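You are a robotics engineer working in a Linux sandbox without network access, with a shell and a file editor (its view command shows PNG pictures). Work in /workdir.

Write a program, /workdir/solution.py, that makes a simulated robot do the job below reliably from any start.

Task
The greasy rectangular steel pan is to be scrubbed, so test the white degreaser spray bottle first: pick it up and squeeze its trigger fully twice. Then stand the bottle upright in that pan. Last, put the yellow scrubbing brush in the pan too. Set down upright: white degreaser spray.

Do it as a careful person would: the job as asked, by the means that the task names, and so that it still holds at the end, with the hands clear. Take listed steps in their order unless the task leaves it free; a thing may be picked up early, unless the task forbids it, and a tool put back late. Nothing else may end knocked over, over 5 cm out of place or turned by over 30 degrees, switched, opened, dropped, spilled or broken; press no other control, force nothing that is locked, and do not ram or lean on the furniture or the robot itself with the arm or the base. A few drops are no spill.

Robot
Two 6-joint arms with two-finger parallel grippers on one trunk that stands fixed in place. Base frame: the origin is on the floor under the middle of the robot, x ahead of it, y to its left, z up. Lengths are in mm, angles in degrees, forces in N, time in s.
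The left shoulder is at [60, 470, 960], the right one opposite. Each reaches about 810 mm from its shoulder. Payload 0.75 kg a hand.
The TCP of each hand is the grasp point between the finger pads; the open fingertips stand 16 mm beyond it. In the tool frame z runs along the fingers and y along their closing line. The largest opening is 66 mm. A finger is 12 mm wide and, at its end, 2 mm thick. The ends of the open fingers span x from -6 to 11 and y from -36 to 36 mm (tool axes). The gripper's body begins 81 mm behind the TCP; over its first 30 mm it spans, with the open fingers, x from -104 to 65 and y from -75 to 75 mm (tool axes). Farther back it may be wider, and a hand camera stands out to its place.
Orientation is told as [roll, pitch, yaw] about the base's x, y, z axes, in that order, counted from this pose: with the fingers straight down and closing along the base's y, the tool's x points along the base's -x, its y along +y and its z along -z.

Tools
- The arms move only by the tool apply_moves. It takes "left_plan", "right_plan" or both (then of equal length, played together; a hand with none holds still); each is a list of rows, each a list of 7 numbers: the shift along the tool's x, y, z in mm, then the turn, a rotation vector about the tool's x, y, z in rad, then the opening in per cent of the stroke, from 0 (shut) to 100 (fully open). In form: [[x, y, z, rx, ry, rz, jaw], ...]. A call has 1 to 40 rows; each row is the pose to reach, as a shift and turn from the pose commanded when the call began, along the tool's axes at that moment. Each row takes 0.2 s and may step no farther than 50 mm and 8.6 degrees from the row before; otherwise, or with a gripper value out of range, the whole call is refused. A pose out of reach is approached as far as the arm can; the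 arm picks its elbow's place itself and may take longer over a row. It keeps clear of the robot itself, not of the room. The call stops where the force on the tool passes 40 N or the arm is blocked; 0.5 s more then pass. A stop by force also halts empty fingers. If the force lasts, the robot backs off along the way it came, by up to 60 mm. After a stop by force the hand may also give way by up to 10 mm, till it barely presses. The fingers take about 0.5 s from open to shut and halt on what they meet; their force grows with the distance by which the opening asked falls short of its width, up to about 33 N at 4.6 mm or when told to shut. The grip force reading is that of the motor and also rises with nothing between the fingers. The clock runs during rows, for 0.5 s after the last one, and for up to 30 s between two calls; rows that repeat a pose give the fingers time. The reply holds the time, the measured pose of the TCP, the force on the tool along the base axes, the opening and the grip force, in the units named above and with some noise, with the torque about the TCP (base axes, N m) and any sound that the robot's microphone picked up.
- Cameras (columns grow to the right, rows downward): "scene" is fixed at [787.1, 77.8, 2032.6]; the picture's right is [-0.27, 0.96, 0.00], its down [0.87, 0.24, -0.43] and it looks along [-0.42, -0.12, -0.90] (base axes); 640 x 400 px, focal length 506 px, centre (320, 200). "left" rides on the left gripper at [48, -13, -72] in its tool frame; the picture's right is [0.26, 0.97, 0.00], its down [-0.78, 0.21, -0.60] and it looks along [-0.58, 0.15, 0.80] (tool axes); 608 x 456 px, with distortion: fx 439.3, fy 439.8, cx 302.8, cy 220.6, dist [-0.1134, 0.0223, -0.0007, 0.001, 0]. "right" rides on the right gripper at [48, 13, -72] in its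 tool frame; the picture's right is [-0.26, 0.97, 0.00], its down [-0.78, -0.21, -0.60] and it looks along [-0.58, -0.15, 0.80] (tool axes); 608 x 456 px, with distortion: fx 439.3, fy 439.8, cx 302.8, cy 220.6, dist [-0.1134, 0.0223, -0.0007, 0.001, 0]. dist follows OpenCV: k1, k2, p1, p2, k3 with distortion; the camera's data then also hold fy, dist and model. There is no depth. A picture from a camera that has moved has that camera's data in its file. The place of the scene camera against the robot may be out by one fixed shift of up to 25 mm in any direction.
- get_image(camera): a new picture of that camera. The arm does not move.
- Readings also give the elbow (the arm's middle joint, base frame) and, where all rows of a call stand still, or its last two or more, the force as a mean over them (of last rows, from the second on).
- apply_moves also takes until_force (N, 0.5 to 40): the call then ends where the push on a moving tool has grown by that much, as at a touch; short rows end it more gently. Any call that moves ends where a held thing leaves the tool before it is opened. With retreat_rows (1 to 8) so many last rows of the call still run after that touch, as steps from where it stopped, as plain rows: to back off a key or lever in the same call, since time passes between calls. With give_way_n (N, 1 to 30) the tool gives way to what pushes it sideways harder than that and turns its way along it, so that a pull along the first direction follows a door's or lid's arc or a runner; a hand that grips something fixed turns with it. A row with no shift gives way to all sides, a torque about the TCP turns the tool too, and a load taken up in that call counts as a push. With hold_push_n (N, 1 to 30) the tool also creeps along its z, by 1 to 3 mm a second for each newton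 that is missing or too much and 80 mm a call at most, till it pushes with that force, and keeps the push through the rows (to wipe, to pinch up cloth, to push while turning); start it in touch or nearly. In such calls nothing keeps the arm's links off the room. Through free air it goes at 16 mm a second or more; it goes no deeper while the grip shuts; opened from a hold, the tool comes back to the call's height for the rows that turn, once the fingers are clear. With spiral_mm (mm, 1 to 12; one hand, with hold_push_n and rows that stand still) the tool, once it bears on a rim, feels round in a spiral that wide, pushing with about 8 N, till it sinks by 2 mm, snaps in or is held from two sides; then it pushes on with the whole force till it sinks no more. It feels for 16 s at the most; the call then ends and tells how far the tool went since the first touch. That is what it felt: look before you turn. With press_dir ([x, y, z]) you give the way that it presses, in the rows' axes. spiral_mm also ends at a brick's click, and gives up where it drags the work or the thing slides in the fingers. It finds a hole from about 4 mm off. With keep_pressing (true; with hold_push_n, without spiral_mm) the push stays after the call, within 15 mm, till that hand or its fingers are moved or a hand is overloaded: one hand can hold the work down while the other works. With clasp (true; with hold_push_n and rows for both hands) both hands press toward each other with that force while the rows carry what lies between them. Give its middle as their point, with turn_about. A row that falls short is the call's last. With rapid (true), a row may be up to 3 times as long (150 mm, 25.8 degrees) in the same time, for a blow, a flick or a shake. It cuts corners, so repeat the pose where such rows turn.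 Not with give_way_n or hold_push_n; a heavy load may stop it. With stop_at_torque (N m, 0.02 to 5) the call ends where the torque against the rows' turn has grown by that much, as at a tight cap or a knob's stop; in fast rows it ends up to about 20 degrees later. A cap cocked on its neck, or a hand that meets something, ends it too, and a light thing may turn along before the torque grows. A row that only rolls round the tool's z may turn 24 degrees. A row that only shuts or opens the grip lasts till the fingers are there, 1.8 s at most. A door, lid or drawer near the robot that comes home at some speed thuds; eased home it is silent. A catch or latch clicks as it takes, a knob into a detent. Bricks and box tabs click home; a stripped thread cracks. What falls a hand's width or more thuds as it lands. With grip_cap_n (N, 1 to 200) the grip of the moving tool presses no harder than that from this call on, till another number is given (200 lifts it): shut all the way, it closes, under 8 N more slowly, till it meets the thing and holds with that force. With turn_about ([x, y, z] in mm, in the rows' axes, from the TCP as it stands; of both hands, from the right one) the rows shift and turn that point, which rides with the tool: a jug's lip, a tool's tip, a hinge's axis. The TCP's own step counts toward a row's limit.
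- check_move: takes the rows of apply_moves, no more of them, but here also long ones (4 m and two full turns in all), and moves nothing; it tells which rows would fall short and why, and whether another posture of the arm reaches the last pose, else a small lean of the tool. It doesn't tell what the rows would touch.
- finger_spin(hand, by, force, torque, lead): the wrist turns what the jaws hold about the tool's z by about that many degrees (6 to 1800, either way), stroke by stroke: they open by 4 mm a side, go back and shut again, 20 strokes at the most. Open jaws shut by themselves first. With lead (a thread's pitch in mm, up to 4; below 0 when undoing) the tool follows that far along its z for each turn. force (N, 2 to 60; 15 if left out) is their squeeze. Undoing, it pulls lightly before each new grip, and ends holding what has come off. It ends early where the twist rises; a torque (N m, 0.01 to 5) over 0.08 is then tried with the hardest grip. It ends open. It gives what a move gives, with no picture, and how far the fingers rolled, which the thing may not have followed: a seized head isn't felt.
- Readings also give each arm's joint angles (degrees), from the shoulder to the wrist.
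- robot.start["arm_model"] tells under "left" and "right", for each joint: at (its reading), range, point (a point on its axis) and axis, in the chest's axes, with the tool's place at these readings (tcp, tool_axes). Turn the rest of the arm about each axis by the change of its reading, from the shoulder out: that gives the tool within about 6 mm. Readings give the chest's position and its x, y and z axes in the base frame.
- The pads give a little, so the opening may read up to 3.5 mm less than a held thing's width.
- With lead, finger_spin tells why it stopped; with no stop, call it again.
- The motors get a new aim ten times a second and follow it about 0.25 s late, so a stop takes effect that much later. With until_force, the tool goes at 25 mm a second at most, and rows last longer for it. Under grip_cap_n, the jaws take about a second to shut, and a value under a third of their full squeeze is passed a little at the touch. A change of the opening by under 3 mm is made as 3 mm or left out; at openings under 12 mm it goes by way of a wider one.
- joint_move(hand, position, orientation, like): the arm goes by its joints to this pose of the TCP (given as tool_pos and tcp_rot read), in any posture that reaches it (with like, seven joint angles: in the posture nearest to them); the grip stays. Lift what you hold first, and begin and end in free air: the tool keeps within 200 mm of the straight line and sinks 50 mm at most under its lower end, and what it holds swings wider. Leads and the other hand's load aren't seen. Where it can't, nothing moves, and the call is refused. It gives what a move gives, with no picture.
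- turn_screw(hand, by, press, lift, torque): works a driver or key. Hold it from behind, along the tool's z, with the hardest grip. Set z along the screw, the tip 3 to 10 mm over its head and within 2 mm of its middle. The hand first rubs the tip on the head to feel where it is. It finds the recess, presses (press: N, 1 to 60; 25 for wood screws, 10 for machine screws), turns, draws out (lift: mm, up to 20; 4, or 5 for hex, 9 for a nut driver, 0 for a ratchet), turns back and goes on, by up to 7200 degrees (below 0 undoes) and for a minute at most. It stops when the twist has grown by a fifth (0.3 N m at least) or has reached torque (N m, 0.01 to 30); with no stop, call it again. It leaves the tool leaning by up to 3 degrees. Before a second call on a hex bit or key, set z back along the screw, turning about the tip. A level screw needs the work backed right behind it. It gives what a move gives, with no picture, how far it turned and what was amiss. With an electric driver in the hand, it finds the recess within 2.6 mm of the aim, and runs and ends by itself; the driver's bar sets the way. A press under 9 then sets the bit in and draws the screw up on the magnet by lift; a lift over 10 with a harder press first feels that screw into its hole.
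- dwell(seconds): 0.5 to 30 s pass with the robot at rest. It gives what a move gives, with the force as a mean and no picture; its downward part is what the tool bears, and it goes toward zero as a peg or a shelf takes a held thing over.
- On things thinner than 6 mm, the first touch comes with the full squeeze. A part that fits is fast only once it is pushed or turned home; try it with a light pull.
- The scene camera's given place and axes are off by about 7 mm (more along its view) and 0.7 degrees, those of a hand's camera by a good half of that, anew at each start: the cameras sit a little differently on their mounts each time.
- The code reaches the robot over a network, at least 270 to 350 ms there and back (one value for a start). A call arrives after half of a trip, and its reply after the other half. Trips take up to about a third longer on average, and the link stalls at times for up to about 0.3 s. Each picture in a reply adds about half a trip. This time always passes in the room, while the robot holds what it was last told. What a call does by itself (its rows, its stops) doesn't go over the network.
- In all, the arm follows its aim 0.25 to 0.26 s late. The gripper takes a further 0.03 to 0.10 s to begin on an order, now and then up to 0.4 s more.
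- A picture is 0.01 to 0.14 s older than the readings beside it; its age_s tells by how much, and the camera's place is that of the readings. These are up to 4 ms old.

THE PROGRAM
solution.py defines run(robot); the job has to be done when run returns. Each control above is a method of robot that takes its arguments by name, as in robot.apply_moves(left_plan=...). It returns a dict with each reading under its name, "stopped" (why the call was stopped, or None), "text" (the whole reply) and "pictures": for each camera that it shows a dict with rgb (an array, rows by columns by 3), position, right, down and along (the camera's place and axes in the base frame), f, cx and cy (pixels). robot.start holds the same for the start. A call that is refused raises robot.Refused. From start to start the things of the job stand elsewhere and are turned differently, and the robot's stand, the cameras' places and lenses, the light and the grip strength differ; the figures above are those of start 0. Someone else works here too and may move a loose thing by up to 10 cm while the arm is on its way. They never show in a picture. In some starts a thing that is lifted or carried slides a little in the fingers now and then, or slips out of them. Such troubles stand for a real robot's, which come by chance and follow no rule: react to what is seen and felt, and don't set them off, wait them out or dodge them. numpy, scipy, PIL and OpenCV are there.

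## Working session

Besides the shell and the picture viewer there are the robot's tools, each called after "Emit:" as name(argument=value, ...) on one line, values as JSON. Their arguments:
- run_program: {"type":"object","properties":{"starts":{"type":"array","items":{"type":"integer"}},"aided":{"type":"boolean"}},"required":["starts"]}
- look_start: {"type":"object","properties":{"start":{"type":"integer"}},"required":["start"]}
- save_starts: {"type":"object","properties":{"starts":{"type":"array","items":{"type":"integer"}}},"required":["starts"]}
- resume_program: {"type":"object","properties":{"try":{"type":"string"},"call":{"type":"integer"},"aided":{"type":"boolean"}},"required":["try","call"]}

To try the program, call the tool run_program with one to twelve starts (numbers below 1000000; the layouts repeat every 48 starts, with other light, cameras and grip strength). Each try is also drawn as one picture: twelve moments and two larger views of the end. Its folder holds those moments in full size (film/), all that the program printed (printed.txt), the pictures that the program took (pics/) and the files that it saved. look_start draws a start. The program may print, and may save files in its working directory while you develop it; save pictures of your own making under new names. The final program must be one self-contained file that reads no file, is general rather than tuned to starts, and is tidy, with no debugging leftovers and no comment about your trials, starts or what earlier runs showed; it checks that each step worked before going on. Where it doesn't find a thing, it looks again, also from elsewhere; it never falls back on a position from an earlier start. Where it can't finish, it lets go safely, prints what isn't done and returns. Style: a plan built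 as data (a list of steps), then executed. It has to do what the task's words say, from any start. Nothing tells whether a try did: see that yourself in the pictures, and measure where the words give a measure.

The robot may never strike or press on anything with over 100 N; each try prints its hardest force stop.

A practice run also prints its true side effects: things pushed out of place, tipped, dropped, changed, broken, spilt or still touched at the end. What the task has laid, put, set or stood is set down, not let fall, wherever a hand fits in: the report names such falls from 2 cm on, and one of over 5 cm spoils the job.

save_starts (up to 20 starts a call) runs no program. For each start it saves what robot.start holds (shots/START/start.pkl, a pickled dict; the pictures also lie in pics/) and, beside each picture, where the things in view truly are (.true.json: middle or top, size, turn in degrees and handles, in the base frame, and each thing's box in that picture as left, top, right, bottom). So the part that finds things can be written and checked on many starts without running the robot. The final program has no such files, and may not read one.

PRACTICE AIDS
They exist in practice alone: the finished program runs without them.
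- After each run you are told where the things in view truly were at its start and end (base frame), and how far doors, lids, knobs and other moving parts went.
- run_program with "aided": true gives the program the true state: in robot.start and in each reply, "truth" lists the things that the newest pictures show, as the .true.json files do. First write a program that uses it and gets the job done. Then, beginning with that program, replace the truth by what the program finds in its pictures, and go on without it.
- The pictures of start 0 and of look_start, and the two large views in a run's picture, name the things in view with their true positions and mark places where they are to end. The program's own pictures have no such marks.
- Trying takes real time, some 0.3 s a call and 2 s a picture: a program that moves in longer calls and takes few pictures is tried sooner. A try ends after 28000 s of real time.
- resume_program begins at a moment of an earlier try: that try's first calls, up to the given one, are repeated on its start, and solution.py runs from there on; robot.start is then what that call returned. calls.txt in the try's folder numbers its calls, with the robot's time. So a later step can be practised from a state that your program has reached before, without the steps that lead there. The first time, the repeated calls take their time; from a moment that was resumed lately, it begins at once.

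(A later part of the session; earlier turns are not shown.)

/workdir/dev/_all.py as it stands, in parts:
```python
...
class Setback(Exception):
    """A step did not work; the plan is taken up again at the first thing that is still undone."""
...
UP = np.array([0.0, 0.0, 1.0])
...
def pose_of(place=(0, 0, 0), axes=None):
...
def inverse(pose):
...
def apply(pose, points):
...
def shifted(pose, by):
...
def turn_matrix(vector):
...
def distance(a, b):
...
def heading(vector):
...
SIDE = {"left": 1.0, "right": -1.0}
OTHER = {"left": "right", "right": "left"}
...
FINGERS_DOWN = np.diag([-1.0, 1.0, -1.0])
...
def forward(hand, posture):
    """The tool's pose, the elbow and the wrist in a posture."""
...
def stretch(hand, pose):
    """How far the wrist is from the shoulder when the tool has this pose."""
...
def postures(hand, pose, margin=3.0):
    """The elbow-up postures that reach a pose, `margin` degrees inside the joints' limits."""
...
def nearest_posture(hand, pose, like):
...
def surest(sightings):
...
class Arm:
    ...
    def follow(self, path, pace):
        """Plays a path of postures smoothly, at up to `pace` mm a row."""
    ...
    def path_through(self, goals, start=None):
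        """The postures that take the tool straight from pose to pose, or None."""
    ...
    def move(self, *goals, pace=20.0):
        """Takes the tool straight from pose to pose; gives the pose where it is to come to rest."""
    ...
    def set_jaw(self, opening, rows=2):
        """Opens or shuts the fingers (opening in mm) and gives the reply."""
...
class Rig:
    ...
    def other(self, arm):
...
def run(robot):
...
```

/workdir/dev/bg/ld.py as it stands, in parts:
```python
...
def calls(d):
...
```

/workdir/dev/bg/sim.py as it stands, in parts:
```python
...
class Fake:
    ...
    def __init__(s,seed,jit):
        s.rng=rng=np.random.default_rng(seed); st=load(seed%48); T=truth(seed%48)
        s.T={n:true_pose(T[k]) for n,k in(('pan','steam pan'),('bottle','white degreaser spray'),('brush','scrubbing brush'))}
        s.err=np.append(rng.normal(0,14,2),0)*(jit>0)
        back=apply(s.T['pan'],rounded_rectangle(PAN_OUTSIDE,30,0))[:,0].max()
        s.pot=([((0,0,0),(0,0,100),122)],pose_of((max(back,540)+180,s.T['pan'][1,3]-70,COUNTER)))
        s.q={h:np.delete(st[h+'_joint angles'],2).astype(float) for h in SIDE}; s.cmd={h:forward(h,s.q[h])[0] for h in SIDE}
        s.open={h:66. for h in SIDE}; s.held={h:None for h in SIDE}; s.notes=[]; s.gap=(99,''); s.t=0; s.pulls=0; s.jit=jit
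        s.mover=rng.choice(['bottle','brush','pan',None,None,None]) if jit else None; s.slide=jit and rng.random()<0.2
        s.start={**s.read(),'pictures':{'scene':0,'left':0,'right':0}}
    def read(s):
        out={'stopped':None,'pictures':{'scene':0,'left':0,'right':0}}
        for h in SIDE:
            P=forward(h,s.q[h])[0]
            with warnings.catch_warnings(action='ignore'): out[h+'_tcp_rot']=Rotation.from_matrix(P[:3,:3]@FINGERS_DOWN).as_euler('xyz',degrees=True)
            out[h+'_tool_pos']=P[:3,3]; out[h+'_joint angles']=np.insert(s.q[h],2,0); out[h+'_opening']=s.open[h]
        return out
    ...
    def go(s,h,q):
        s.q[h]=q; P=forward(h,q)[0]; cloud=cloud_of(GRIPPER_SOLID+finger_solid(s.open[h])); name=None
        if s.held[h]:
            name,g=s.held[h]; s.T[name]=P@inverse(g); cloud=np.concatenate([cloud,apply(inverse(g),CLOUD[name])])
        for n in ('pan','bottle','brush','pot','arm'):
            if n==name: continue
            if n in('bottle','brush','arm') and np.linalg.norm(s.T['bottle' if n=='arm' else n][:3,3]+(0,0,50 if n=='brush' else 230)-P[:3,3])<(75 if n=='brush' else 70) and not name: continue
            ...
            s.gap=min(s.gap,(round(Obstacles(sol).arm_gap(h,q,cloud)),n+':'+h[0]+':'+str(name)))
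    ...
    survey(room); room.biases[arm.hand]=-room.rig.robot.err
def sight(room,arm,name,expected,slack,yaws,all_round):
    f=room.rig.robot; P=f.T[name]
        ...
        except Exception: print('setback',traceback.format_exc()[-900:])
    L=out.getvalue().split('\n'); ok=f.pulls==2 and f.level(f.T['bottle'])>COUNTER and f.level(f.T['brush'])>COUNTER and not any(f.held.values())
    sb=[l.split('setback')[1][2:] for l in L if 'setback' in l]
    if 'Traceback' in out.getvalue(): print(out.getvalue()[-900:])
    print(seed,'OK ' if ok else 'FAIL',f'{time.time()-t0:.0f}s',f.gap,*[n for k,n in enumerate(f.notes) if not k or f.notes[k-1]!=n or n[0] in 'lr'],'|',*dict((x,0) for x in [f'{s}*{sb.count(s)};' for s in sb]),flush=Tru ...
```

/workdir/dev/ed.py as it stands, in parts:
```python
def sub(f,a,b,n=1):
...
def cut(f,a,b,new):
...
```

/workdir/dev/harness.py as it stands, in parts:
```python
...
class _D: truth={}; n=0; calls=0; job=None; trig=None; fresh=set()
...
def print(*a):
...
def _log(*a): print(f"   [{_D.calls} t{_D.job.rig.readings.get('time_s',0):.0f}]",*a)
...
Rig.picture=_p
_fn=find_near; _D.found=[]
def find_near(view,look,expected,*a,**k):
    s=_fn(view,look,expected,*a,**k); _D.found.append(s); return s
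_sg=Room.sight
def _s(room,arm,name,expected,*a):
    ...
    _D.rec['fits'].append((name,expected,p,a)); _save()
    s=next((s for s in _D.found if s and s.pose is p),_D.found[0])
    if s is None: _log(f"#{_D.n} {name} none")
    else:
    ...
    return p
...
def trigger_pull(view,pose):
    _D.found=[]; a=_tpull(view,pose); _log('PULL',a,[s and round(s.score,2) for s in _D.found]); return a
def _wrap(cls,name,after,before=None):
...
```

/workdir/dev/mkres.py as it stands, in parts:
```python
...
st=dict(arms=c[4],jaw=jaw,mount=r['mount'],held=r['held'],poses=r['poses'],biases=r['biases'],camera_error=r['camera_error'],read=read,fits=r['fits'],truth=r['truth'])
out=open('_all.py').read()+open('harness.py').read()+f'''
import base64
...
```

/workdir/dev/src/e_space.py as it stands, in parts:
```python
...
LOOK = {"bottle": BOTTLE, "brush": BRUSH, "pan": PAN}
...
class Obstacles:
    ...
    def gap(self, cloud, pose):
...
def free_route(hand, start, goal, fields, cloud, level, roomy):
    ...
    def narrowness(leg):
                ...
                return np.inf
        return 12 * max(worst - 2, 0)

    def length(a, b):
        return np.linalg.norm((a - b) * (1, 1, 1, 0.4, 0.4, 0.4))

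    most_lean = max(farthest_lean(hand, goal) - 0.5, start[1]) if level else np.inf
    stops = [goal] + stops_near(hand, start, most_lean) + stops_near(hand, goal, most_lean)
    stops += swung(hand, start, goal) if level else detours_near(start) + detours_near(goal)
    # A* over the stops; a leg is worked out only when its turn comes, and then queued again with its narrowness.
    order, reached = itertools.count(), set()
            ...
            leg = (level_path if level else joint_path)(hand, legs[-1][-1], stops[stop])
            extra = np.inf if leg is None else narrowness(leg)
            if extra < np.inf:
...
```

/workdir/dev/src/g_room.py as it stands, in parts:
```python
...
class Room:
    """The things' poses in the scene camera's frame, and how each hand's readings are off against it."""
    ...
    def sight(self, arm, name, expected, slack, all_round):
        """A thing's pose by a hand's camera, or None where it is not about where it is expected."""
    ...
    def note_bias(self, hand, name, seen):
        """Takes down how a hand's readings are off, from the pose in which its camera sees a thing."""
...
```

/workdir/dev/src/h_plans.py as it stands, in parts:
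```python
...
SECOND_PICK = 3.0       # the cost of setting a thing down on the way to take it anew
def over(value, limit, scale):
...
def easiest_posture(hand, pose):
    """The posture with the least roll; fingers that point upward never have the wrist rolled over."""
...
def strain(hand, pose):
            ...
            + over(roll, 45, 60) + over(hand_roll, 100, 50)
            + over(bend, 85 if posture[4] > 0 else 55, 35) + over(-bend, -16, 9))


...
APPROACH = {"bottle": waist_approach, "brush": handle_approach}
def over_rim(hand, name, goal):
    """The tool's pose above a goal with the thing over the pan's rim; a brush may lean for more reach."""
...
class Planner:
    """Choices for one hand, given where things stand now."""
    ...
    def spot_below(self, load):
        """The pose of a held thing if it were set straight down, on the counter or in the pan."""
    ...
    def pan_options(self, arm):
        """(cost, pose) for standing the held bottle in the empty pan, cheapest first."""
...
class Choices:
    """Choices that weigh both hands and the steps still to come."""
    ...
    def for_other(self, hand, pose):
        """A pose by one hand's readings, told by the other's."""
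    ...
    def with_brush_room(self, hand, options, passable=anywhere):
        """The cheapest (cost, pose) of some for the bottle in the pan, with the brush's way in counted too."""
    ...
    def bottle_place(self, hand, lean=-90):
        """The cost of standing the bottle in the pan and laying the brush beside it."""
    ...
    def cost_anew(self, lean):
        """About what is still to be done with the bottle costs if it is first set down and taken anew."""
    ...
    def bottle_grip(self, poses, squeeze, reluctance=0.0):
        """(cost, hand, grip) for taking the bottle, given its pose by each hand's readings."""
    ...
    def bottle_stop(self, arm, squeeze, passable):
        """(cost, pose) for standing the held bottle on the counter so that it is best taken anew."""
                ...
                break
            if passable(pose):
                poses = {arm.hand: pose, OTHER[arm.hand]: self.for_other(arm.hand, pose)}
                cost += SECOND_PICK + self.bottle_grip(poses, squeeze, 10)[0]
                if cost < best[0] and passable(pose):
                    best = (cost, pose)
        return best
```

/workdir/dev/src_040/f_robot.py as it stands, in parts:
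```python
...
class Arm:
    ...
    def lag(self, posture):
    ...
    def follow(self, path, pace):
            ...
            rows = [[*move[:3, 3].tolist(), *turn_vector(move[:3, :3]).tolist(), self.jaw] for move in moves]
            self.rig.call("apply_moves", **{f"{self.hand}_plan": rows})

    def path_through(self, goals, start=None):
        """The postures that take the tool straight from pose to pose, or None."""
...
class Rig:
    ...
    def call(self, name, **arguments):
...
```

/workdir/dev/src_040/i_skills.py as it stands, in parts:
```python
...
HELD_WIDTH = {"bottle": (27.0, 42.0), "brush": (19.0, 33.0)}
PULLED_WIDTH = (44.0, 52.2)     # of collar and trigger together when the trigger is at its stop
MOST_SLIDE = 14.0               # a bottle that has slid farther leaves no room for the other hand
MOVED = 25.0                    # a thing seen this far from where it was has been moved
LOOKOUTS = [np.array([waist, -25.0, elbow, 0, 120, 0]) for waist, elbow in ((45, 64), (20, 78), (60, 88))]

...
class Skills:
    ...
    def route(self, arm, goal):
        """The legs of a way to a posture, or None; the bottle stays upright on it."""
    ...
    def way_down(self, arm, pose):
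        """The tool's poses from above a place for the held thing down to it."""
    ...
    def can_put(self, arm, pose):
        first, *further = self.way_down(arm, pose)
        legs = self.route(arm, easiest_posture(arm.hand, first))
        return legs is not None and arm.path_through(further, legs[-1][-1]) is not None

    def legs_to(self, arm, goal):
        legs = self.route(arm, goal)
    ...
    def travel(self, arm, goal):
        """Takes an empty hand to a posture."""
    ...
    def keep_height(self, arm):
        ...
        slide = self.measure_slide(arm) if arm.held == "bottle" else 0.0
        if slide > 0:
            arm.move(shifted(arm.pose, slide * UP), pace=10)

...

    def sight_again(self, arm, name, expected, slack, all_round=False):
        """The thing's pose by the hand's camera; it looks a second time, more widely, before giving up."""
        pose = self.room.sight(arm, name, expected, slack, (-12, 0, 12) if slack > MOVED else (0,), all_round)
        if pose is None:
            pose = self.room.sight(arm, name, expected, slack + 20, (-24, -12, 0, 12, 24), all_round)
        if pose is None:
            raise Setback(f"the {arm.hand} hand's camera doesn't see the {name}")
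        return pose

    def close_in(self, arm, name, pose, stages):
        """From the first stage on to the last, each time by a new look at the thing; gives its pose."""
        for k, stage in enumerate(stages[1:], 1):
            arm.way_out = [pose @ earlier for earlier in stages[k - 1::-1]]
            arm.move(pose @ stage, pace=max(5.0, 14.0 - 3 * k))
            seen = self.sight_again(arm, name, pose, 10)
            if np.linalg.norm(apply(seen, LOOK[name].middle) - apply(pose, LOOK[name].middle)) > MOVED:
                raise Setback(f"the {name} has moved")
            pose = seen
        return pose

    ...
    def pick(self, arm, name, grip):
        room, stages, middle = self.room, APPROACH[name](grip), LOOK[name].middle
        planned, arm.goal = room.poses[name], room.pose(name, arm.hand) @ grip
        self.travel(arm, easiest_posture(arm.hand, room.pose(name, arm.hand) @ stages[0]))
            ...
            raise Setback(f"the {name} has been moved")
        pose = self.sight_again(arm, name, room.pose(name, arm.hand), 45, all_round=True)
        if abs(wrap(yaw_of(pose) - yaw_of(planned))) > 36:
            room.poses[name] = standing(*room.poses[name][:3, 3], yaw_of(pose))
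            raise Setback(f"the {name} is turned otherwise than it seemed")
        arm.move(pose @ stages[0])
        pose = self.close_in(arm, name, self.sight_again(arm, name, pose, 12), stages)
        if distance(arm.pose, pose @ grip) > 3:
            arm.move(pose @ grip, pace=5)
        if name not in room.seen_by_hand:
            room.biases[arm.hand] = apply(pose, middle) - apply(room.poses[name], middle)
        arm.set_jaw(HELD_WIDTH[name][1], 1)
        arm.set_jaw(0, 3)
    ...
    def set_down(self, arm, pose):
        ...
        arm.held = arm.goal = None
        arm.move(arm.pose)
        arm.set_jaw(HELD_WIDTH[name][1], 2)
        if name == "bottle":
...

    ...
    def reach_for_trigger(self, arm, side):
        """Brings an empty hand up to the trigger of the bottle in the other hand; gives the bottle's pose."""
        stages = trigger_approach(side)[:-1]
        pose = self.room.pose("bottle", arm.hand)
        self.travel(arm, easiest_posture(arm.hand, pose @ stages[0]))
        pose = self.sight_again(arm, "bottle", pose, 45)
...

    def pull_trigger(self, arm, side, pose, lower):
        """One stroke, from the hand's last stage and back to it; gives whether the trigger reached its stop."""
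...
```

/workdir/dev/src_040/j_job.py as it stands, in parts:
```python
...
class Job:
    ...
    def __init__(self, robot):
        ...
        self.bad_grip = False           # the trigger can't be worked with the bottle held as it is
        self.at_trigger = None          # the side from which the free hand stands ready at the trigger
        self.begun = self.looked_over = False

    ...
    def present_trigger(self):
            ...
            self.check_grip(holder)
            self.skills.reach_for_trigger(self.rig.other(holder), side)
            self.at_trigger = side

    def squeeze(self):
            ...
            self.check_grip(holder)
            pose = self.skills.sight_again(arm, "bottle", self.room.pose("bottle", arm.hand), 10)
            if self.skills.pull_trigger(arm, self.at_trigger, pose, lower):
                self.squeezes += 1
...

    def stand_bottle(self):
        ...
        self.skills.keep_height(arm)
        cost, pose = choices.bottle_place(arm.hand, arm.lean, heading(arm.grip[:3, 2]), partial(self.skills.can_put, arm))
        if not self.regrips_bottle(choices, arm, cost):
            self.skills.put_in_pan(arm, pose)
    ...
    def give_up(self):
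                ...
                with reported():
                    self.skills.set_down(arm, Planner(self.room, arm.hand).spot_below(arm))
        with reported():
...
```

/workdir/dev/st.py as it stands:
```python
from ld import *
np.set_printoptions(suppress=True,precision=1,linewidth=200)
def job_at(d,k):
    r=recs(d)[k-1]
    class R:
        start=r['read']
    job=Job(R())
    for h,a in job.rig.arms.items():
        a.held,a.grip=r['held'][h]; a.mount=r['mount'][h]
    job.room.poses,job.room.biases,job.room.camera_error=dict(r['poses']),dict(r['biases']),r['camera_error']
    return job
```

```bash
cd /workdir/dev; python - <<'E'
from ed import *
f='h_plans.py'
cut(f,'            if passable(pose):\n                poses','','''            poses = {arm.hand: pose, OTHER[arm.hand]: self.for_other(arm.hand, pose)}
            cost += SECOND_PICK + self.bottle_grip(poses, squeeze, 10)[0]
            if cost < best[0] and passable(pose):
                best = (cost, pose)
        return best

''')
f='i_skills.py'
sub(f,"MOVED = 25.0                    # a thing seen this far from where it was has been moved\n","")
sub(f,'''        first, *further = self.way_down(arm, pose)
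        legs = self.route(arm, easiest_posture(arm.hand, first))
        return legs is not None and arm.path_through(further, legs[-1][-1]) is not None
''','''        first, *further = self.way_down(arm, pose)
        legs = self.route(arm, easiest_posture(arm.hand, first))
        path = legs and arm.path_through(further, legs[-1][-1])
        return path is not None and distance(forward(arm.hand, path[-1])[0], further[-1]) < 12
''')
sub(f,'''        if slide > 0:
            arm.move(shifted(arm.pose, slide * UP), pace=10)''','''        if slide > 0:
            arm.move(shifted(arm.pose, slide * UP), pace=10)''')
cut(f,'    def sight_again(','    def close_in','''    def sight_again(self, arm, name, expected, slack, all_round=False):
        """The thing's pose by the hand's camera; it looks a second time, more widely, before giving up."""
        for more in (0, 12):
            pose = self.room.sight(arm, name, expected, slack + more, all_round)
            if pose is not None:
                return pose
        raise Setback(f"the {arm.hand} hand's camera doesn't see the {name}")

    def face(self, arm, name, stage, all_round=False):
        """Finds a thing from about a stage of the way to it, lines up on it and looks again; gives its pose."""
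        expected, middle = self.room.pose(name, arm.hand), LOOK[name].middle
        rough = shifted(expected, apply(self.sight_again(arm, name, expected, 60), middle) - apply(expected, middle))
        if (path := arm.path_through([rough @ stage])) is not None:
            arm.follow(path, 20)
        pose = self.sight_again(arm, name, rough, 20, all_round)
        self.room.note_bias(arm.hand, name, pose)
        return pose

''')
sub(f,'''        room, stages, middle = self.room, APPROACH[name](grip), LOOK[name].middle
''','''        room, stages = self.room, APPROACH[name](grip)
''')
sub(f,'''        pose = self.sight_again(arm, name, room.pose(name, arm.hand), 45, all_round=True)
''','''        pose = self.face(arm, name, stages[0], all_round=True)
''')
sub(f,'''        arm.move(pose @ stages[0])
        pose = self.close_in(arm, name, self.sight_again(arm, name, pose, 12), stages)
''','''        pose = self.close_in(arm, name, pose, stages)
''')
sub(f,'''        if name not in room.seen_by_hand:
            room.biases[arm.hand] = apply(pose, middle) - apply(room.poses[name], middle)
''','''        room.note_bias(arm.hand, name, pose)
''')
cut(f,'''        pose = self.room.pose("bottle", arm.hand)
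        self.travel(arm, easiest_posture(arm.hand, pose @ stages[0]))''','    def pull_trigger','''        self.travel(arm, easiest_posture(arm.hand, self.room.pose("bottle", arm.hand) @ stages[0]))
        pose = self.close_in(arm, "bottle", self.face(arm, "bottle", stages[0]), stages)
        self.room.note_bias(arm.hand, "bottle", pose)
        return pose

''')
sub(f,'''        for k, stage in enumerate(stages[1:], 1):
            arm.way_out = [pose @ earlier for earlier in stages[k - 1::-1]]
''','''        if distance(arm.pose, pose @ stages[0]) > 8:
            arm.move(pose @ stages[0], pace=8)
            pose = self.sight_again(arm, name, pose, 10)
        for k, stage in enumerate(stages[1:], 1):
            arm.way_out = [pose @ earlier for earlier in stages[k - 1::-1]]
''')
f='j_job.py'
sub(f,"        self.at_trigger = None          # the side from which the free hand stands ready at the trigger\n","        self.at_trigger = None          # while the free hand stands ready there: its side, and the pose that it sees\n")
sub(f,'''            self.skills.reach_for_trigger(self.rig.other(holder), side)
            self.at_trigger = side
''','''            self.at_trigger = side, self.skills.reach_for_trigger(self.rig.other(holder), side)
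''')
sub(f,'''            pose = self.skills.sight_again(arm, "bottle", self.room.pose("bottle", arm.hand), 10)
            if self.skills.pull_trigger(arm, self.at_trigger, pose, lower):''','''            side, pose = self.at_trigger
            self.at_trigger = side, self.skills.sight_again(arm, "bottle", pose, 10)
            if self.skills.pull_trigger(arm, *self.at_trigger, lower):''')
sub(f,'''        cost, pose = choices.bottle_place(arm.hand, arm.lean, heading(arm.grip[:3, 2]), partial(self.skills.can_put, arm))
''','''        cost, pose = choices.with_brush_room(arm.hand, choices.planners[arm.hand].pan_options(arm),
                                             partial(self.skills.can_put, arm))
''')
sub(f,"Planner(self.room, arm.hand).spot_below(arm))","Planner(self.room, arm.hand).spot_below(arm.load_pose))")
E
cat > t12.py <<'E'
from st import *
import time
for d,k in (('040_start2028',47),('040_start2028',51),('040_start2052',43),('040_start2052',39)):
    job=job_at(d,k); arm=job.rig.arms['right']; job.squeezes=2; t0=time.time(); ch=Choices(job.room)
    opts=ch.planners['right'].pan_options(arm)
    cost,pose=ch.with_brush_room('right',opts,partial(job.skills.can_put,arm))
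    print(d,arm.posture,len(opts),cost,None if pose is None else ((inverse(job.room.pose('pan','right'))@pose)[:3,3],easiest_posture('right',over_rim('right','bottle',pose@arm.grip))),'anew',ch.cost_anew(arm.lean),time.time()-t0)
    a,p=ch.bottle_stop(arm,False,partial(job.skills.can_put,arm)); print('   stop',a,p is not None and p[:3,3],time.time()-t0)
E
python t12.py
```

```text
040_start2028 [ 50.5  41.4  42.4 -31.4   0.5  34.7] 39 14.6893163685198 (array([ 70.1, -42.3,   4. ]), array([ 50.5,  40.8,  43.8,  22.2,  -0.8, -18.8])) anew 15.08790784092085 2.74910569190979
   stop 18.756309488100133 [ 600.  -220.   849.8] 4.032470941543579
040_start2028 [51.3 58.7 15.7 -1.7  9.8  3.5] 0 inf None anew 21.108741174254185 2.1554577350616455
   stop inf False 2.6584484577178955
040_start2052 [ 35.4  45.8  34.4 -86.1 -73.4 101.1] 20 25.785990943341634 (array([ 65.2, -48.7,   4. ]), array([ 44.4,  45.1,  35.1,  40. ,   3.4, -37.1])) anew 22.68562616336385 1.9886133670806885
   stop 30.032386460325704 [ 686.7 -387.8  855. ] 3.6487083435058594
040_start2052 [ 52.1  28.1  66.1 -57.  -20.1  60.1] 60 18.3155927617983 (array([ 69., -39.,   4.]), array([  46.2,   44.2,   36.8,  106.3,   -6.4, -104.6])) anew 17.12545705869179 1.969893217086792
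   stop 19.491769357454384 [ 600. -190.  855.] 2.870483875274658
```

```bash
cd /workdir/dev; cat > t12.py <<'E'
from st import *
C=[c for c in calls('040_start2028') if c[1]!='get_image' and 113<=c[0]<=122]
def P(rep): return pose_of(rep['right_tool_pos'],Rotation.from_euler('xyz',rep['right_tcp_rot'],degrees=True).as_matrix()@FINGERS_DOWN)
for a,b in zip(C,C[1:]):
    q=np.delete(a[3]['right_joint angles'],2); base=forward('right',q+a[4]['right'][1])[0]
    print(b[0],'from',q,'to',np.delete(b[3]['right_joint angles'],2),[l for l in b[3]['text'].split('\n') if not l.startswith(('left_','right_','chest','time'))][:4])
    for r in b[2]['right_plan'][::4]+b[2]['right_plan'][-1:]:
        g=base@pose_of(r[:3],turn_matrix(r[3:6])); print('    ',g[:3,3],round(stretch('right',g)),np.round(np.degrees(r[3:6])),nearest_posture('right',g,q))
E
python t12.py | cut -c1-250
```

```text
115 from [ 49.2  41.   43.6 -31.1  -1.3  34.5] to [ 50.5  41.4  42.4 -31.4   0.5  34.7] ["right joints allow a turn about the tool's z of: [340.0, -190.0]"]
     [ 536.1   88.1 1222.2] 584 [-0. -0.  0.] [ 49.3  40.   42.4 -30.6  -1.5  34. ]
     [ 534.7   89.3 1222.6] 584 [-0. -0.  0.] [ 49.5  40.   42.3 -20.9  -1.4  24.3]
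     [ 532.8   90.9 1222.8] 584 [-0. -0.  0.] [49.8 40.  42.2 -8.3 -1.3 11.7]
     [ 530.4   93.1 1222.8] 584 [-0. -0.  0.] [50.2 40.1 42.1  8.2 -1.1 -4.8]
     [ 528.9   94.4 1223. ] 584 [-0. -0.  0.] [ 50.4  40.1  42.   25.9  -1.1 -22.5]
     [ 527.4   95.7 1222.9] 584 [-0. -0.  0.] [ 50.6  40.1  41.9  41.8  -1.2 -38.5]
     [ 526.2   96.9 1222.6] 584 [-0.  0.  0.] [ 50.8  40.1  41.9  54.2  -1.2 -50.9]
     [ 525.1   97.9 1222.3] 585 [-0.  0.  0.] [  51.    40.2   41.8 -116.1    1.2  119.5]
     [ 525.1   97.9 1222.3] 585 [-0.  0.  0.] [  51.    40.2   41.8 -116.1    1.2  119.5]
120 from [ 50.5  41.4  42.4 -31.4   0.5  34.7] to [ 50.6  41.6  41.9 -31.6   0.8  34.9] ['right hand out of reach, approached as far as the arm can: row 1 (row 1: the arm is stretched; short by 16.0 mm and 1.0 degrees)', "right joints allow a turn ab
     [ 522.3   92.5 1237. ] 585 [-0. -1.  0.] [ 50.6  38.8  41.8 -31.6   0.3  34.9]
     [ 523.1   92.1 1235.4] 584 [ 0. -1. -0.] [ 50.6  38.8  41.9 -42.3   0.6  45.6]
     [ 524.4   91.3 1233.9] 584 [ 1. -0. -0.] [ 50.6  38.8  42.  -54.7   1.   57.9]
     [ 526.    90.1 1233. ] 584 [ 1. -0. -0.] [ 50.6  38.8  42.2 -69.7   1.6  72.8]
     [ 532.3   84.7 1231.7] 584 [ 4. -1. -0.] [ 50.7  38.8  42.5 -87.3   4.   90.2]
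     [ 568.7   37.6 1225.5] 582 [22. -2. -2.] [ 51.   38.8  43.6 -94.1  22.5  95.1]
     [ 587.9  -19.9 1217.7] 580 [40. -3. -5.] [ 51.4  38.9  44.8 -95.5  41.3  94.4]
     [ 587.8  -75.  1209.7] 578 [57. -4. -7.] [ 51.7  39.   45.9 -96.2  58.3  93.8]
     [ 574.7 -120.  1202.4] 577 [71. -5. -8.] [ 52.   39.1  46.8 -96.7  72.6  93.3]
     [ 555.6 -154.  1196.2] 576 [82. -5. -9.] [ 52.2  39.2  47.6 -96.9  84.5  92.8]
     [ 538.9 -174.5 1192. ] 575 [ 90.  -6. -10.] [ 52.3  39.3  48.1 -97.   92.4  92.5]
121 from [ 50.6  41.6  41.9 -31.6   0.8  34.9] to [ 50.6  41.6  41.8 -31.6   0.8  34.9] ["right joints allow a turn about the tool's z of: [340.0, -350.0]"]
     [ 524.8   95.2 1225.4] 584 [0. 0. 0.] [ 50.7  39.5  41.9 -32.4   1.   34.7]
     [ 524.8   95.2 1225.4] 584 [0. 0. 0.] [ 50.7  39.5  41.9 -32.4   1.   34.7]
122 from [ 50.6  41.6  41.8 -31.6   0.8  34.9] to [51.3 58.7 15.7 -1.7  9.8  3.5] ['right hand out of reach, approached as far as the arm can: row 5 (row 5: the arm is stretched; short by 10.0 mm and 0.0 degrees)', "right joints allow a turn about th
     [ 521.7  100.5 1213.3] 581 [-0. -0. -1.] [ 51.2  39.7  44.   20.6  -1.6 -19.3]
     [ 548.1  130.8 1188.6] 610 [-0. -0. -1.] None
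     [ 578.2  157.8 1164.2] 641 [-0. -0. -1.] None
     [ 578.2  157.8 1164.2] 641 [-0. -0. -1.] None
```

```bash
cd /workdir; grep -h "TEXT" runs/03[2-9]*/log.txt runs/040*/log.txt | grep -v "joints allow" | sed 's/^ *\[[0-9 t]*\] //; s/[0-9.]\+/N/g' | cut -c1-200 | sort | uniq -c | sort -rn | head -20; grep -l "out of reach, appr" runs/0*/log.txt; cd dev; python - <<'E'
from ld import *
C=calls('040_start2028')
print([c for c in C if c[0]==120][0][3].keys()); print([c for c in C if c[0]==120][0][3]['text'])
E
```

```text
     92 TEXT apply_moves ['heard: click']
      2 TEXT apply_moves ['stopped in row N (right hand): the force on the tool passed its limit at N N (the readings are from after the stop); the commanded pose is now the measured one']
      2 TEXT apply_moves ['right hand out of reach, approached as far as the arm can: row N (row N: the arm is stretched; short by N mm and N degrees)']
      2 TEXT apply_moves ["right hand out of reach, approached as far as the arm can: row N (row N: the arm can't take that pose from this posture; short by N mm and N degrees)"]
      1 TEXT apply_moves ['stopped in row N (right hand): the force on the tool passed its limit at N N (the readings are from after the stop); the commanded pose is now the measured on']
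      1 TEXT apply_moves ['stopped in row N (left hand): the force on the tool passed its limit at N N (the readings are from after the stop); the commanded pose is now the measured one']
      1 TEXT apply_moves ["left hand out of reach, approached as far as the arm can: row N (row N: the arm can't take that pose from this posture; short by N mm and N degrees)"]
runs/019_start2/log.txt
runs/028_start2/log.txt
runs/028_start4/log.txt
runs/036_start2027/log.txt
runs/040_start2028/log.txt
runs/040_start3026/log.txt
dict_keys(['stopped', 'text', 'time_s', 'left_tool_pos', 'left_tcp_rot', 'left_wrist_force', 'left_torque', 'left_opening', 'left_grasp_force', 'left_joint angles', 'left_elbow', 'right_tool_pos', 'right_tcp_rot', 'right_wrist_force', 'right_torque', 'right_opening', 'right_grasp_force', 'right_joint angles', 'right_elbow', 'right hand out of reach, approached as far as the arm can', "right joints allow a turn about the tool's z of", 'chest position', 'chest axes'])
time_s: 258.3
left_tool_pos: [203.0, 590.7, 1207.6]
left_tcp_rot: [0.3, -27.7, 40.2]
left_wrist_force: [1.2, 2.7, 0.6]
left_torque: [0.02, -0.06, -0.07]
left_opening: 65.6
left_grasp_force: 0.1
left_joint angles: [-39.6, -42.3, 0.0, 99.5, -0.5, 95.2, 0.4]
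left_elbow: [-61.0, 369.1, 1222.0]
right_tool_pos: [531.0, 101.3, 1199.6]
right_tcp_rot: [150.6, -83.2, -100.2]
right_wrist_force: [1.5, -17.9, -0.7]
right_torque: [0.28, -0.18, 0.18]
right_opening: 30.3
right_grasp_force: 33.0
right_joint angles: [50.6, 41.6, 0.0, 41.9, -31.6, 0.8, 34.9]
right_elbow: [215.1, -282.0, 1145.0]
right hand out of reach, approached as far as the arm can: row 1 (row 1: the arm is stretched; short by 16.0 mm and 1.0 degrees)
right joints allow a turn about the tool's z of: [340.0, -350.0]
chest position: [0.2, -0.1, 959.9]
chest axes: [[1.0, 0.0, -0.0001], [0.0, 1.0, 0.0], [0.0001, 0.0, 1.0]]
```

```bash
cd /workdir/dev; cat > t12.py <<'E'
from st import *
for d in ('036_start2027','040_start3026','028_start4'):
  C=[c for c in calls(d) if c[1]!='get_image']
  for a,b,c in zip(C,C[1:],C[2:]):
    if 'out of reach' not in b[3]['text']: continue
    h='right' if 'right_plan' in b[2] else 'left'
    q=np.delete(a[3][h+'_joint angles'],2); base=forward(h,q+a[4][h][1])[0]
    print(d,b[0],b[4][h][0],'from',q,'to',np.delete(b[3][h+'_joint angles'],2),[l[58:] for l in b[3]['text'].split('\n') if 'out of reach' in l],'next',c[1],np.delete(c[3][h+'_joint angles'],2))
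    rows=b[2][h+'_plan']
    for k in list(range(0,len(rows),max(1,len(rows)//8)))+[len(rows)-1]:
        r=rows[k]; g=base@pose_of(r[:3],turn_matrix(r[3:6])); q2=min(postures(h,g,-5),key=lambda p:abs(p-q).sum(),default=q); q=q2; print('    ',k+1,g[:3,3],round(stretch(h,g)),q)
E
python t12.py | cut -c1-290
```

```text
036_start2027 124 None from [ 63.9  26.6  83.2 -29.1  74.8 102.2] to [ 64.   26.5  83.2 -29.1  74.7 102.2] [" row 1 (row 1: the arm can't take that pose from this posture; short by 0.0 mm and 4.0 degrees)"] next apply_moves [ 63.9  26.5  83.2 -29.1  74.7 102.2]
     1 [347.5 -95.8 925.1] 490 [ 63.9  26.3  83.3 -29.   74.6 102.4]
     2 [347.5 -95.8 925.1] 490 [ 63.9  26.3  83.3 -29.   74.6 102.4]
     2 [347.5 -95.8 925.1] 490 [ 63.9  26.3  83.3 -29.   74.6 102.4]
040_start3026 128 None from [ 59.2  35.9  68.   21.9  51.1 -40.4] to [ 59.2  35.9  68.   21.8  51.2 -40.4] [" row 1 (row 1: the arm can't take that pose from this posture; short by 0.0 mm and 3.0 degrees)"] next apply_moves [ 59.2  35.9  68.   21.8  51.2 -40.4]
     1 [320.3  76.9 929.6] 533 [ 59.1  35.4  68.1  21.8  51.  -40.2]
     2 [320.3  76.9 929.6] 533 [ 59.1  35.4  68.1  21.8  51.  -40.2]
     2 [320.3  76.9 929.6] 533 [ 59.1  35.4  68.1  21.8  51.  -40.2]
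040_start3026 172 None from [ 20.4  -6.3 127.9  -8.9  41.6  25.1] to [ 20.4  -6.3 127.9  -8.9  41.6  25.1] ["row 1 (row 1: the arm can't take that pose from this posture; short by 0.0 mm and 4.0 degrees)"] next apply_moves [ 20.4  -6.3 127.9  -8.9  41.5  25.2]
     1 [386.7 370.1 917.4] 318 [ 20.5  -6.4 128.   -9.1  41.3  25.3]
     2 [386.7 370.1 917.4] 318 [ 20.5  -6.4 128.   -9.1  41.3  25.3]
     2 [386.7 370.1 917.4] 318 [ 20.5  -6.4 128.   -9.1  41.3  25.3]
028_start4 122 None from [68.5 46.2 48.4 -8.2 55.1 16.7] to [68.5 46.2 48.7 -8.3 55.1 16.7] [" row 1 (row 1: the arm can't take that pose from this posture; short by 0.0 mm and 3.0 degrees)"] next apply_moves [68.5 46.2 49.1 -8.2 54.6 16.7]
     1 [323.  133.4 934.8] 574 [68.5 45.7 48.5 -8.3 55.2 16.9]
     2 [323.  133.4 934.8] 574 [68.5 45.7 48.5 -8.3 55.2 16.9]
     2 [323.  133.4 934.8] 574 [68.5 45.7 48.5 -8.3 55.2 16.9]
```

```bash
cd /workdir/dev; python - <<'E'
from ed import *
f='f_robot.py'
sub(f,'''            self.rig.call("apply_moves", **{f"{self.hand}_plan": rows})

''','''            if "out of reach" in self.rig.call("apply_moves", **{f"{self.hand}_plan": rows})["text"]:
                if distance(self.pose, forward(self.hand, path[-1])[0]) < 12:
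                    return
                self.sense = np.zeros(6)
                self.lead = self.lag(self.posture)
                raise Setback(f"the {self.hand} arm fell short of its way")

''')
sub('h_plans.py',"over(-bend, -16, 9))","over(-bend, -18, 7.5))")
s=open('sim.py').read()
s=s.replace("out={'stopped':None,","out={'text':'','stopped':None,").replace("def sight(room,arm,name,expected,slack,yaws,all_round)","def sight(room,arm,name,expected,slack,all_round)")
s=s.replace("        s.q[h]=q; P=forward(h,q)[0];","        s.q[h]=q; P=forward(h,q)[0]; s.far=max(s.far,round(stretch(h,P))); s.sing+=bool(s.held[h] and abs(q[4])<4);")
s=s.replace("s.notes=[];","s.notes=[]; s.far=0; s.sing=0;").replace("f.gap,*[n","f.gap,f.far,'sing',f.sing,*[n")
s=s.replace("    L=out.getvalue()","    for c in (Planner,Choices):\n        for m in vars(c).values():\n            if hasattr(m,'cache_clear'): m.cache_clear()\n    L=out.getvalue()")
open('sim.py','w').write(s)
s=open('harness.py').read()
a=s.index("_fn=find_near"); b=s.index("_sg=Room.sight")
s=s[:a]+"_fn=find_near; _D.found=[]\ndef find_near(view,look,expected,*a,**k):\n    s=_fn(view,look,expected,*a,**k); _D.found.append(s); return s\n"+s[b:]
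s=s.replace("_log('PULL',a,[s and round(s.score,2) for s in _D.found])","_log('PULL',a,max([s.score for s in _D.found if s]+[0]))")
s=s.replace("s=next((s for s in _D.found if s and s.pose is p),_D.found[0])","s=next((s for s in _D.found if s and s.pose is p),surest(_D.found))")
open('harness.py','w').write(s)
E
python -c "import ld"; (python sim.py "range(0,48,2)" > s0.txt 2>&1 &) ; python sim.py "range(1,48,2)" > s1.txt 2>&1; sleep 20; cat s0.txt s1.txt | sort -n | cut -c1-200
```

```text
0 OK  19s (5, 'bottle:l:None') 580 sing 0 rbo rbr |
1 OK  20s (5, 'bottle:l:None') 572 sing 0 rbo rbr lbr |
2 OK  23s (4, 'bottle:r:None') 572 sing 0 lbo rbr lbr |
3 OK  15s (5, 'bottle:l:None') 567 sing 0 rbo rbr |
4 OK  18s (3, 'pan:r:None') 571 sing 0 rbo rbr |
5 OK  34s (6, 'bottle:r:None') 578 sing 0 rbo lbo rbr lbr |
6 OK  14s (6, 'bottle:l:None') 559 sing 0 rbo rbr |
7 OK  20s (5, 'bottle:l:None') 572 sing 0 rbo lbr |
8 OK  32s (5, 'bottle:l:None') 577 sing 0 rbo rbo rbr lbr |
9 OK  16s (6, 'bottle:l:None') 575 sing 0 rbo lbr |
10 OK  22s (6, 'bottle:l:None') 586 sing 0 rbo rbr lbr |
11 OK  18s (5, 'bottle:l:None') 579 sing 0 rbo rbr lbr |
12 OK  30s (4, 'pan:r:None') 577 sing 9 rbo rbo rbr |
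13 OK  18s (5, 'bottle:l:None') 580 sing 0 rbo rbr |
14 OK  16s (4, 'bottle:l:None') 569 sing 0 rbo rbr |
15 OK  18s (5, 'bottle:l:None') 601 sing 0 rbo rbr lbr |
16 OK  20s (4, 'bottle:l:None') 577 sing 0 rbo rbr |
17 OK  27s (5, 'bottle:l:None') 568 sing 0 rbo rbo rbr |
18 OK  24s (-2, 'pan:l:None') 603 sing 0 rbo rbr lbr |
19 OK  23s (5, 'bottle:l:None') 579 sing 0 rbo rbr lbr |
20 OK  16s (4, 'bottle:l:None') 577 sing 0 rbo rbr |
21 OK  29s (5, 'bottle:l:None') 572 sing 0 rbo rbo rbr lbr |
22 OK  17s (5, 'bottle:l:None') 566 sing 0 rbo rbr |
23 OK  18s (-2, 'pan:l:None') 572 sing 0 rbo rbr lbr |
24 OK  16s (7, 'bottle:l:None') 573 sing 0 rbo lbr |
25 OK  15s (2, 'pan:r:None') 575 sing 0 rbo rbr |
26 OK  15s (4, 'bottle:l:None') 578 sing 0 rbo rbr |
27 OK  20s (4, 'bottle:l:None') 573 sing 0 rbo rbr |
28 OK  19s (4, 'pan:l:None') 576 sing 0 rbo rbr lbr |
29 OK  11s (5, 'pan:r:None') 571 sing 0 rbo rbr |
30 OK  28s (4, 'pan:r:None') 593 sing 0 rbo rbr |
31 OK  16s (6, 'bottle:l:None') 562 sing 0 rbo rbr |
32 OK  38s (6, 'bottle:r:None') 592 sing 0 rbo rbo lbo rbr lbr |
33 OK  20s (4, 'bottle:l:None') 595 sing 0 rbo rbr lbr |
34 OK  25s (4, 'bottle:l:None') 589 sing 0 rbo rbr lbr |
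35 OK  18s (5, 'bottle:l:None') 575 sing 0 rbo rbo rbr |
36 OK  33s (5, 'bottle:l:None') 597 sing 0 rbo rbo lbo rbr |
37 OK  19s (4, 'bottle:l:None') 596 sing 0 rbo rbr lbr |
38 OK  24s (3, 'bottle:l:None') 572 sing 0 rbo rbr lbr |
39 OK  14s (6, 'bottle:l:None') 574 sing 0 rbo rbr |
40 OK  17s (5, 'bottle:l:None') 599 sing 0 rbo rbr |
41 OK  13s (5, 'bottle:r:None') 572 sing 0 lbo lbr |
42 OK  17s (5, 'bottle:l:None') 578 sing 0 rbo rbr |
43 OK  28s (6, 'bottle:l:None') 577 sing 116 rbo rbr |
45 OK  18s (4, 'bottle:l:None') 579 sing 0 rbo rbr lbr |
47 OK  15s (4, 'bottle:l:None') 582 sing 0 rbo rbr |
```

```bash
cd /workdir/dev; cat > t12.py <<'E'
from sim import *
import inspect
for seed in (18,23,25,43):
    f=Fake(seed,False); log=[]
    go=Fake.go
    def g(s,h,q):
        old=s.gap; s.gap=(99,''); go(s,h,q)
        if s.gap[0]<9 and s.gap[1][:3]=='pan' or s.held[h] and abs(q[4])<4: log.append((s.gap,[x.function for x in inspect.stack()[4:8]],q.round(),s.open[h],(inverse(s.T['pan'])@forward(h,q)[0])[:3,3]))
    Fake.go=g
    with contextlib.redirect_stdout(io.StringIO()): run(f)
    Fake.go=go
    print(seed); [print('  ',*l) for l in log[::max(1,len(log)//8)]]
E
python t12.py | cut -c1-200
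```

```text
18
   (6, 'pan:l:brush') ['move', 'touch_down', 'set_down', 'put_in_pan'] [ 28.  22.  95.  42.  32. -61.] 23 [-81.   9.  76.]
   (6, 'pan:l:brush') ['move', 'touch_down', 'set_down', 'put_in_pan'] [ 28.  22.  95.  42.  32. -61.] 23 [-81.   9.  76.]
   (4, 'pan:l:brush') ['move', 'touch_down', 'set_down', 'put_in_pan'] [ 28.  22.  95.  43.  31. -61.] 23 [-81.   9.  74.]
   (4, 'pan:l:brush') ['move', 'touch_down', 'set_down', 'put_in_pan'] [ 28.  22.  95.  43.  31. -61.] 23 [-81.   9.  74.]
   (4, 'pan:l:brush') ['move', 'touch_down', 'set_down', 'put_in_pan'] [ 28.  22.  95.  43.  31. -61.] 23 [-81.   9.  74.]
   (4, 'pan:l:brush') ['move', 'set_down', 'put_in_pan', 'lay_brush'] [ 28.  22.  95.  43.  31. -61.] 23 [-81.   9.  74.]
   (4, 'pan:l:brush') ['move', 'set_down', 'put_in_pan', 'lay_brush'] [ 28.  22.  95.  43.  31. -61.] 23 [-81.   9.  74.]
   (4, 'pan:l:brush') ['set_down', 'put_in_pan', 'lay_brush', 'run'] [ 28.  22.  95.  43.  31. -61.] 23 [-81.   9.  74.]
   (-2, 'pan:l:None') ['withdraw', 'set_down', 'put_in_pan', 'lay_brush'] [ 28.  23.  96.  44.  30. -64.] 33.0 [-81.   9.  64.]
   (-2, 'pan:l:None') ['withdraw', 'set_down', 'put_in_pan', 'lay_brush'] [ 28.  23.  96.  44.  30. -64.] 45.00000000000001 [-81.   9.  64.]
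   (0, 'pan:l:None') ['move', 'withdraw', 'set_down', 'put_in_pan'] [ 28.  23.  95.  43.  31. -62.] 45.00000000000001 [-81.   9.  70.]
23
   (8, 'pan:l:brush') ['move', 'touch_down', 'set_down', 'put_in_pan'] [ 28.  15. 106.  38.  24. -51.] 23 [-80.   8.  75.]
   (8, 'pan:l:brush') ['move', 'touch_down', 'set_down', 'put_in_pan'] [ 28.  15. 106.  38.  24. -51.] 23 [-80.   8.  75.]
   (8, 'pan:l:brush') ['move', 'touch_down', 'set_down', 'put_in_pan'] [ 28.  15. 106.  38.  24. -51.] 23 [-80.   8.  75.]
   (8, 'pan:l:brush') ['move', 'touch_down', 'set_down', 'put_in_pan'] [ 28.  15. 106.  38.  24. -51.] 23 [-80.   8.  75.]
   (8, 'pan:l:brush') ['move', 'set_down', 'put_in_pan', 'lay_brush'] [ 28.  15. 106.  38.  24. -51.] 23 [-80.   8.  75.]
   (8, 'pan:l:brush') ['move', 'set_down', 'put_in_pan', 'lay_brush'] [ 28.  15. 106.  38.  24. -51.] 23 [-80.   8.  75.]
   (-2, 'pan:l:None') ['set_down', 'put_in_pan', 'lay_brush', 'run'] [ 28.  16. 107.  40.  23. -54.] 33.0 [-80.   8.  65.]
   (-2, 'pan:l:None') ['withdraw', 'set_down', 'put_in_pan', 'lay_brush'] [ 28.  16. 107.  40.  23. -54.] 45.00000000000001 [-80.   8.  65.]
   (-2, 'pan:l:None') ['move', 'withdraw', 'set_down', 'put_in_pan'] [ 28.  16. 107.  40.  23. -54.] 45.00000000000001 [-80.   8.  65.]
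25
   (2, 'pan:r:None') ['set_down', 'put_in_pan', 'lay_brush', 'run'] [ 56.  43.  57.   5.  50. -10.] 33.0 [35. 40. 63.]
   (2, 'pan:r:None') ['withdraw', 'set_down', 'put_in_pan', 'lay_brush'] [ 56.  43.  57.   5.  50. -10.] 33.0 [35. 40. 63.]
   (2, 'pan:r:None') ['withdraw', 'set_down', 'put_in_pan', 'lay_brush'] [ 56.  43.  57.   5.  50. -10.] 45.00000000000001 [35. 40. 63.]
   (2, 'pan:r:None') ['withdraw', 'set_down', 'put_in_pan', 'lay_brush'] [ 56.  43.  57.   5.  50. -10.] 45.00000000000001 [35. 40. 63.]
   (2, 'pan:r:None') ['move', 'withdraw', 'set_down', 'put_in_pan'] [ 56.  43.  57.   5.  50. -10.] 45.00000000000001 [35. 40. 63.]
   (8, 'pan:r:None') ['move', 'withdraw', 'set_down', 'put_in_pan'] [ 56.  42.  56.   5.  51. -10.] 45.00000000000001 [35. 40. 68.]
43
   (99, '') ['carry', 'present_trigger', 'run', '<module>'] [ 17.  23.  60. -43.  -4.  43.] 32 [207. 404. 428.]
   (99, '') ['carry', 'present_trigger', 'run', '<module>'] [ 17.  23.  57. -74.  -2.  74.] 32 [212. 405. 449.]
   (99, '') ['carry', 'present_trigger', 'run', '<module>'] [17. 23. 55. -8.  2.  8.] 32 [218. 408. 454.]
   (99, '') ['carry', 'present_trigger', 'run', '<module>'] [ 17.  23.  54.  38.   4. -37.] 32 [212. 401. 458.]
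   (99, '') ['carry', 'present_trigger', 'run', '<module>'] [25. 23. 56.  3.  1. -3.] 32 [151. 342. 447.]
   (99, '') ['carry', 'present_trigger', 'run', '<module>'] [ 27.  23.  57. -52.   1.  52.] 32 [137. 326. 445.]
   (99, '') ['carry', 'present_trigger', 'run', '<module>'] [ 27.  23.  57.  12.  -0. -12.] 32 [131. 317. 445.]
   (99, '') ['carry', 'present_trigger', 'run', '<module>'] [ 28.  23.  57.  84.  -1. -84.] 32 [127. 313. 443.]
   (7, 'pan:r:None') ['move', 'withdraw', 'set_down', 'put_in_pan'] [54. 42. 58. -3. 52.  6.] 45.00000000000001 [34. 39. 63.]
```

```bash
cd /workdir/dev; cat > t12.py <<'E'
from st import *
for d in sorted(os.listdir('../runs')):
  if d[:3]!='040': continue
  C=[c for c in calls(d) if c[1]!='get_image']
  for i in range(3,len(C)-3):
    for h in SIDE:
      if C[i-1][4][h][0] and not C[i][4][h][0]:
        print(d[-4:],C[i-1][4][h][0],np.array([c[3][h+'_tool_pos'][2] for c in C[i-4:i+3]])-C[i-1][3][h+'_tool_pos'][2],np.array([c[3][h+'_wrist_force'][2] for c in C[i-2:i+2]]))
E
python t12.py | sort -k2,2 | cut -c1-200
```

```text
2028 bottle [  7.   -0.3   0.    0.    0.   -4.7 -41.3] [3.5 1.1 4.9 4.6]
2029 bottle [  4.8   0.1  -0.1   0.   -0.1  -1.8 -10.4] [2.8 1.6 5.7 4.7]
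2029 bottle [ 17.2   1.3   0.1   0.    0.2  -4.6 -15.2] [1.9 2.6 6.  3.7]
2035 bottle [5.2 0.5 0.1 0.  0.1 0.1 0. ] [2.8 4.3 6.1 1.2]
2052 bottle [ 2.3 -0.1  0.3  0.  -0.1 -3.6 -4.1] [5.2 2.8 2.4 2.6]
3026 bottle [ 3.9  0.1  0.1  0.  -0.1  0.1  0.1] [ 5.1 11.3 12.1  0. ]
3033 bottle [ 7.5  1.5  0.5  0.   0.  -2.  -3. ] [1.7 4.1 4.4 3.8]
3034 bottle [ 6.   0.4  0.1  0.  -0.1 -3.1 -3.9] [3.6 0.9 4.  4.6]
3038 bottle [ 4.   0.   0.   0.  -0.1  0.  -0.1] [ 3.6  3.9  6.7 -0.1]
3041 bottle [ 7.8  1.7  0.2  0.  -0.1 -1.6 -2.4] [1.4 3.8 5.9 3.8]
3058 bottle [ 3.   0.5  0.5  0.   0.2 -3.  -3.4] [4.2 1.1 2.3 2.3]
3059 bottle [ 8.6  2.2  0.3  0.   0.  -3.2 -4. ] [0.8 5.3 6.1 3.5]
3059 bottle [4.6 0.1 0.1 0.  0.1 0.1 0.1] [ 1.8  2.2  3.  -1.7]
3065 bottle [  4.6   0.2   0.1   0.    0.1  -8.8 -10.2] [ 6.4  8.5 11.8  3.9]
2029 brush [  2.7   0.6   0.    0.    0.  -17.  -16.7] [1.6 5.8 5.7 0.7]
2035 brush [ 5.1  0.6  0.2  0.  -0.2  0.  -0.1] [10.8 13.7 13.9  1.3]
2035 brush [4.7 1.  0.4 0.  0.  0.1 0.1] [16.7 16.1 16.7 -2. ]
3026 brush [ 4.3  1.1  0.7  0.  -0.3 -0.1 -0.2] [20.3 25.6 25.2  3. ]
3026 brush [ 5.1  0.3  0.1  0.  -0.2 -0.2 -0.2] [12.3 13.9  7.1  0.5]
3033 brush [  4.    1.2   0.7   0.    0.  -13.9 -13.6] [13.7 19.8 19.4  6.3]
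3034 brush [  3.2   0.8   0.8   0.   -0.2 -13.7 -14.4] [10.1 15.  16.7  4.8]
3034 brush [  3.9   1.6   0.2   0.   -0.1 -15.4 -14.8] [10.4 18.3 18.6  8.4]
3034 brush [  5.4   0.4   0.1   0.    0.  -17.2 -18.4] [20.2 23.  24.2  6.7]
3038 brush [ 2.9  0.8  0.1  0.   0.  -0.1 -0.2] [ 5.3  2.9 12.4  4.2]
3041 brush [ 8.   2.   0.1  0.   0.  -6.1 -5.9] [14.9  6.1  9.5 13.7]
3058 brush [  2.9   0.3   0.1   0.   -0.1 -14.5 -15.2] [14.5 17.1 17.9  5.7]
3058 brush [  4.5   0.4   0.3   0.   -0.1 -18.6 -18.3] [16.9 22.5 21.6  4.9]
3059 brush [6.6 2.2 0.4 0.  0.  0.  0.7] [ 6.5  8.8  9.3 -0.3]
3065 brush [  4.1   0.4   0.1   0.    0.  -14.4 -14.5] [15.4 15.1 16.3  7. ]
```

```bash
cd /workdir/dev; python - <<'E'
from ed import *
f='e_space.py'
sub(f,'''        return 12 * max(worst - 2, 0)
''','''        return 12 * max(worst - 2, 0)

    def awkwardness(leg):
        """Following a line, a nearly straight wrist has to whirl about."""
        return 2 * sum(abs(b[3] - a[3]) + 2 for a, b in itertools.pairwise(leg) if abs(b[4]) < 6) if level else 0
''')
sub(f,"extra = np.inf if leg is None else narrowness(leg)","extra = np.inf if leg is None else narrowness(leg) + awkwardness(leg)")
sub(f,"and then queued again with its narrowness.","and then queued again with its extra costs.")
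f='i_skills.py'
sub(f,'''        arm.move(arm.pose)
        arm.set_jaw(HELD''','''        arm.move(shifted(arm.pose, EASE_OFF[name] * UP))
        arm.set_jaw(HELD''')
sub(f,"PULLED_WIDTH = ",'EASE_OFF = {"bottle": 0.0, "brush": 4.0}       # the hand aims this much higher, so as not to press when it opens\nPULLED_WIDTH = ')
E
python -c "import ld"; python sim.py "(12,43,18,36,32,15)" | cut -c1-200; ./mk.sh; ls ../runs | sed 's/.*start//' | sort -n | uniq | tr '\n' ' '
```

```text
12 OK  25s (5, 'bottle:l:None') 577 sing 9 rbo rbo rbr |
43 OK  28s (6, 'bottle:l:None') 577 sing 0 rbo rbr |
18 OK  19s (-2, 'pan:l:None') 603 sing 0 rbo rbr lbr |
36 OK  27s (5, 'bottle:l:None') 598 sing 0 rbo rbo lbo rbr |
32 OK  31s (6, 'bottle:r:None') 592 sing 0 rbo rbo lbo rbr lbr |
15 OK  15s (5, 'bottle:l:None') 601 sing 0 rbo rbr lbr |
0 1 2 3 4 5 6 7 21 24 32 40 45 46 51 99 147 195 243 291 339 1038 2016 2024 2027 2028 2029 2031 2034 2035 2039 2044 2052 2059 3026 3033 3034 3038 3041 3058 3059 3065 
```

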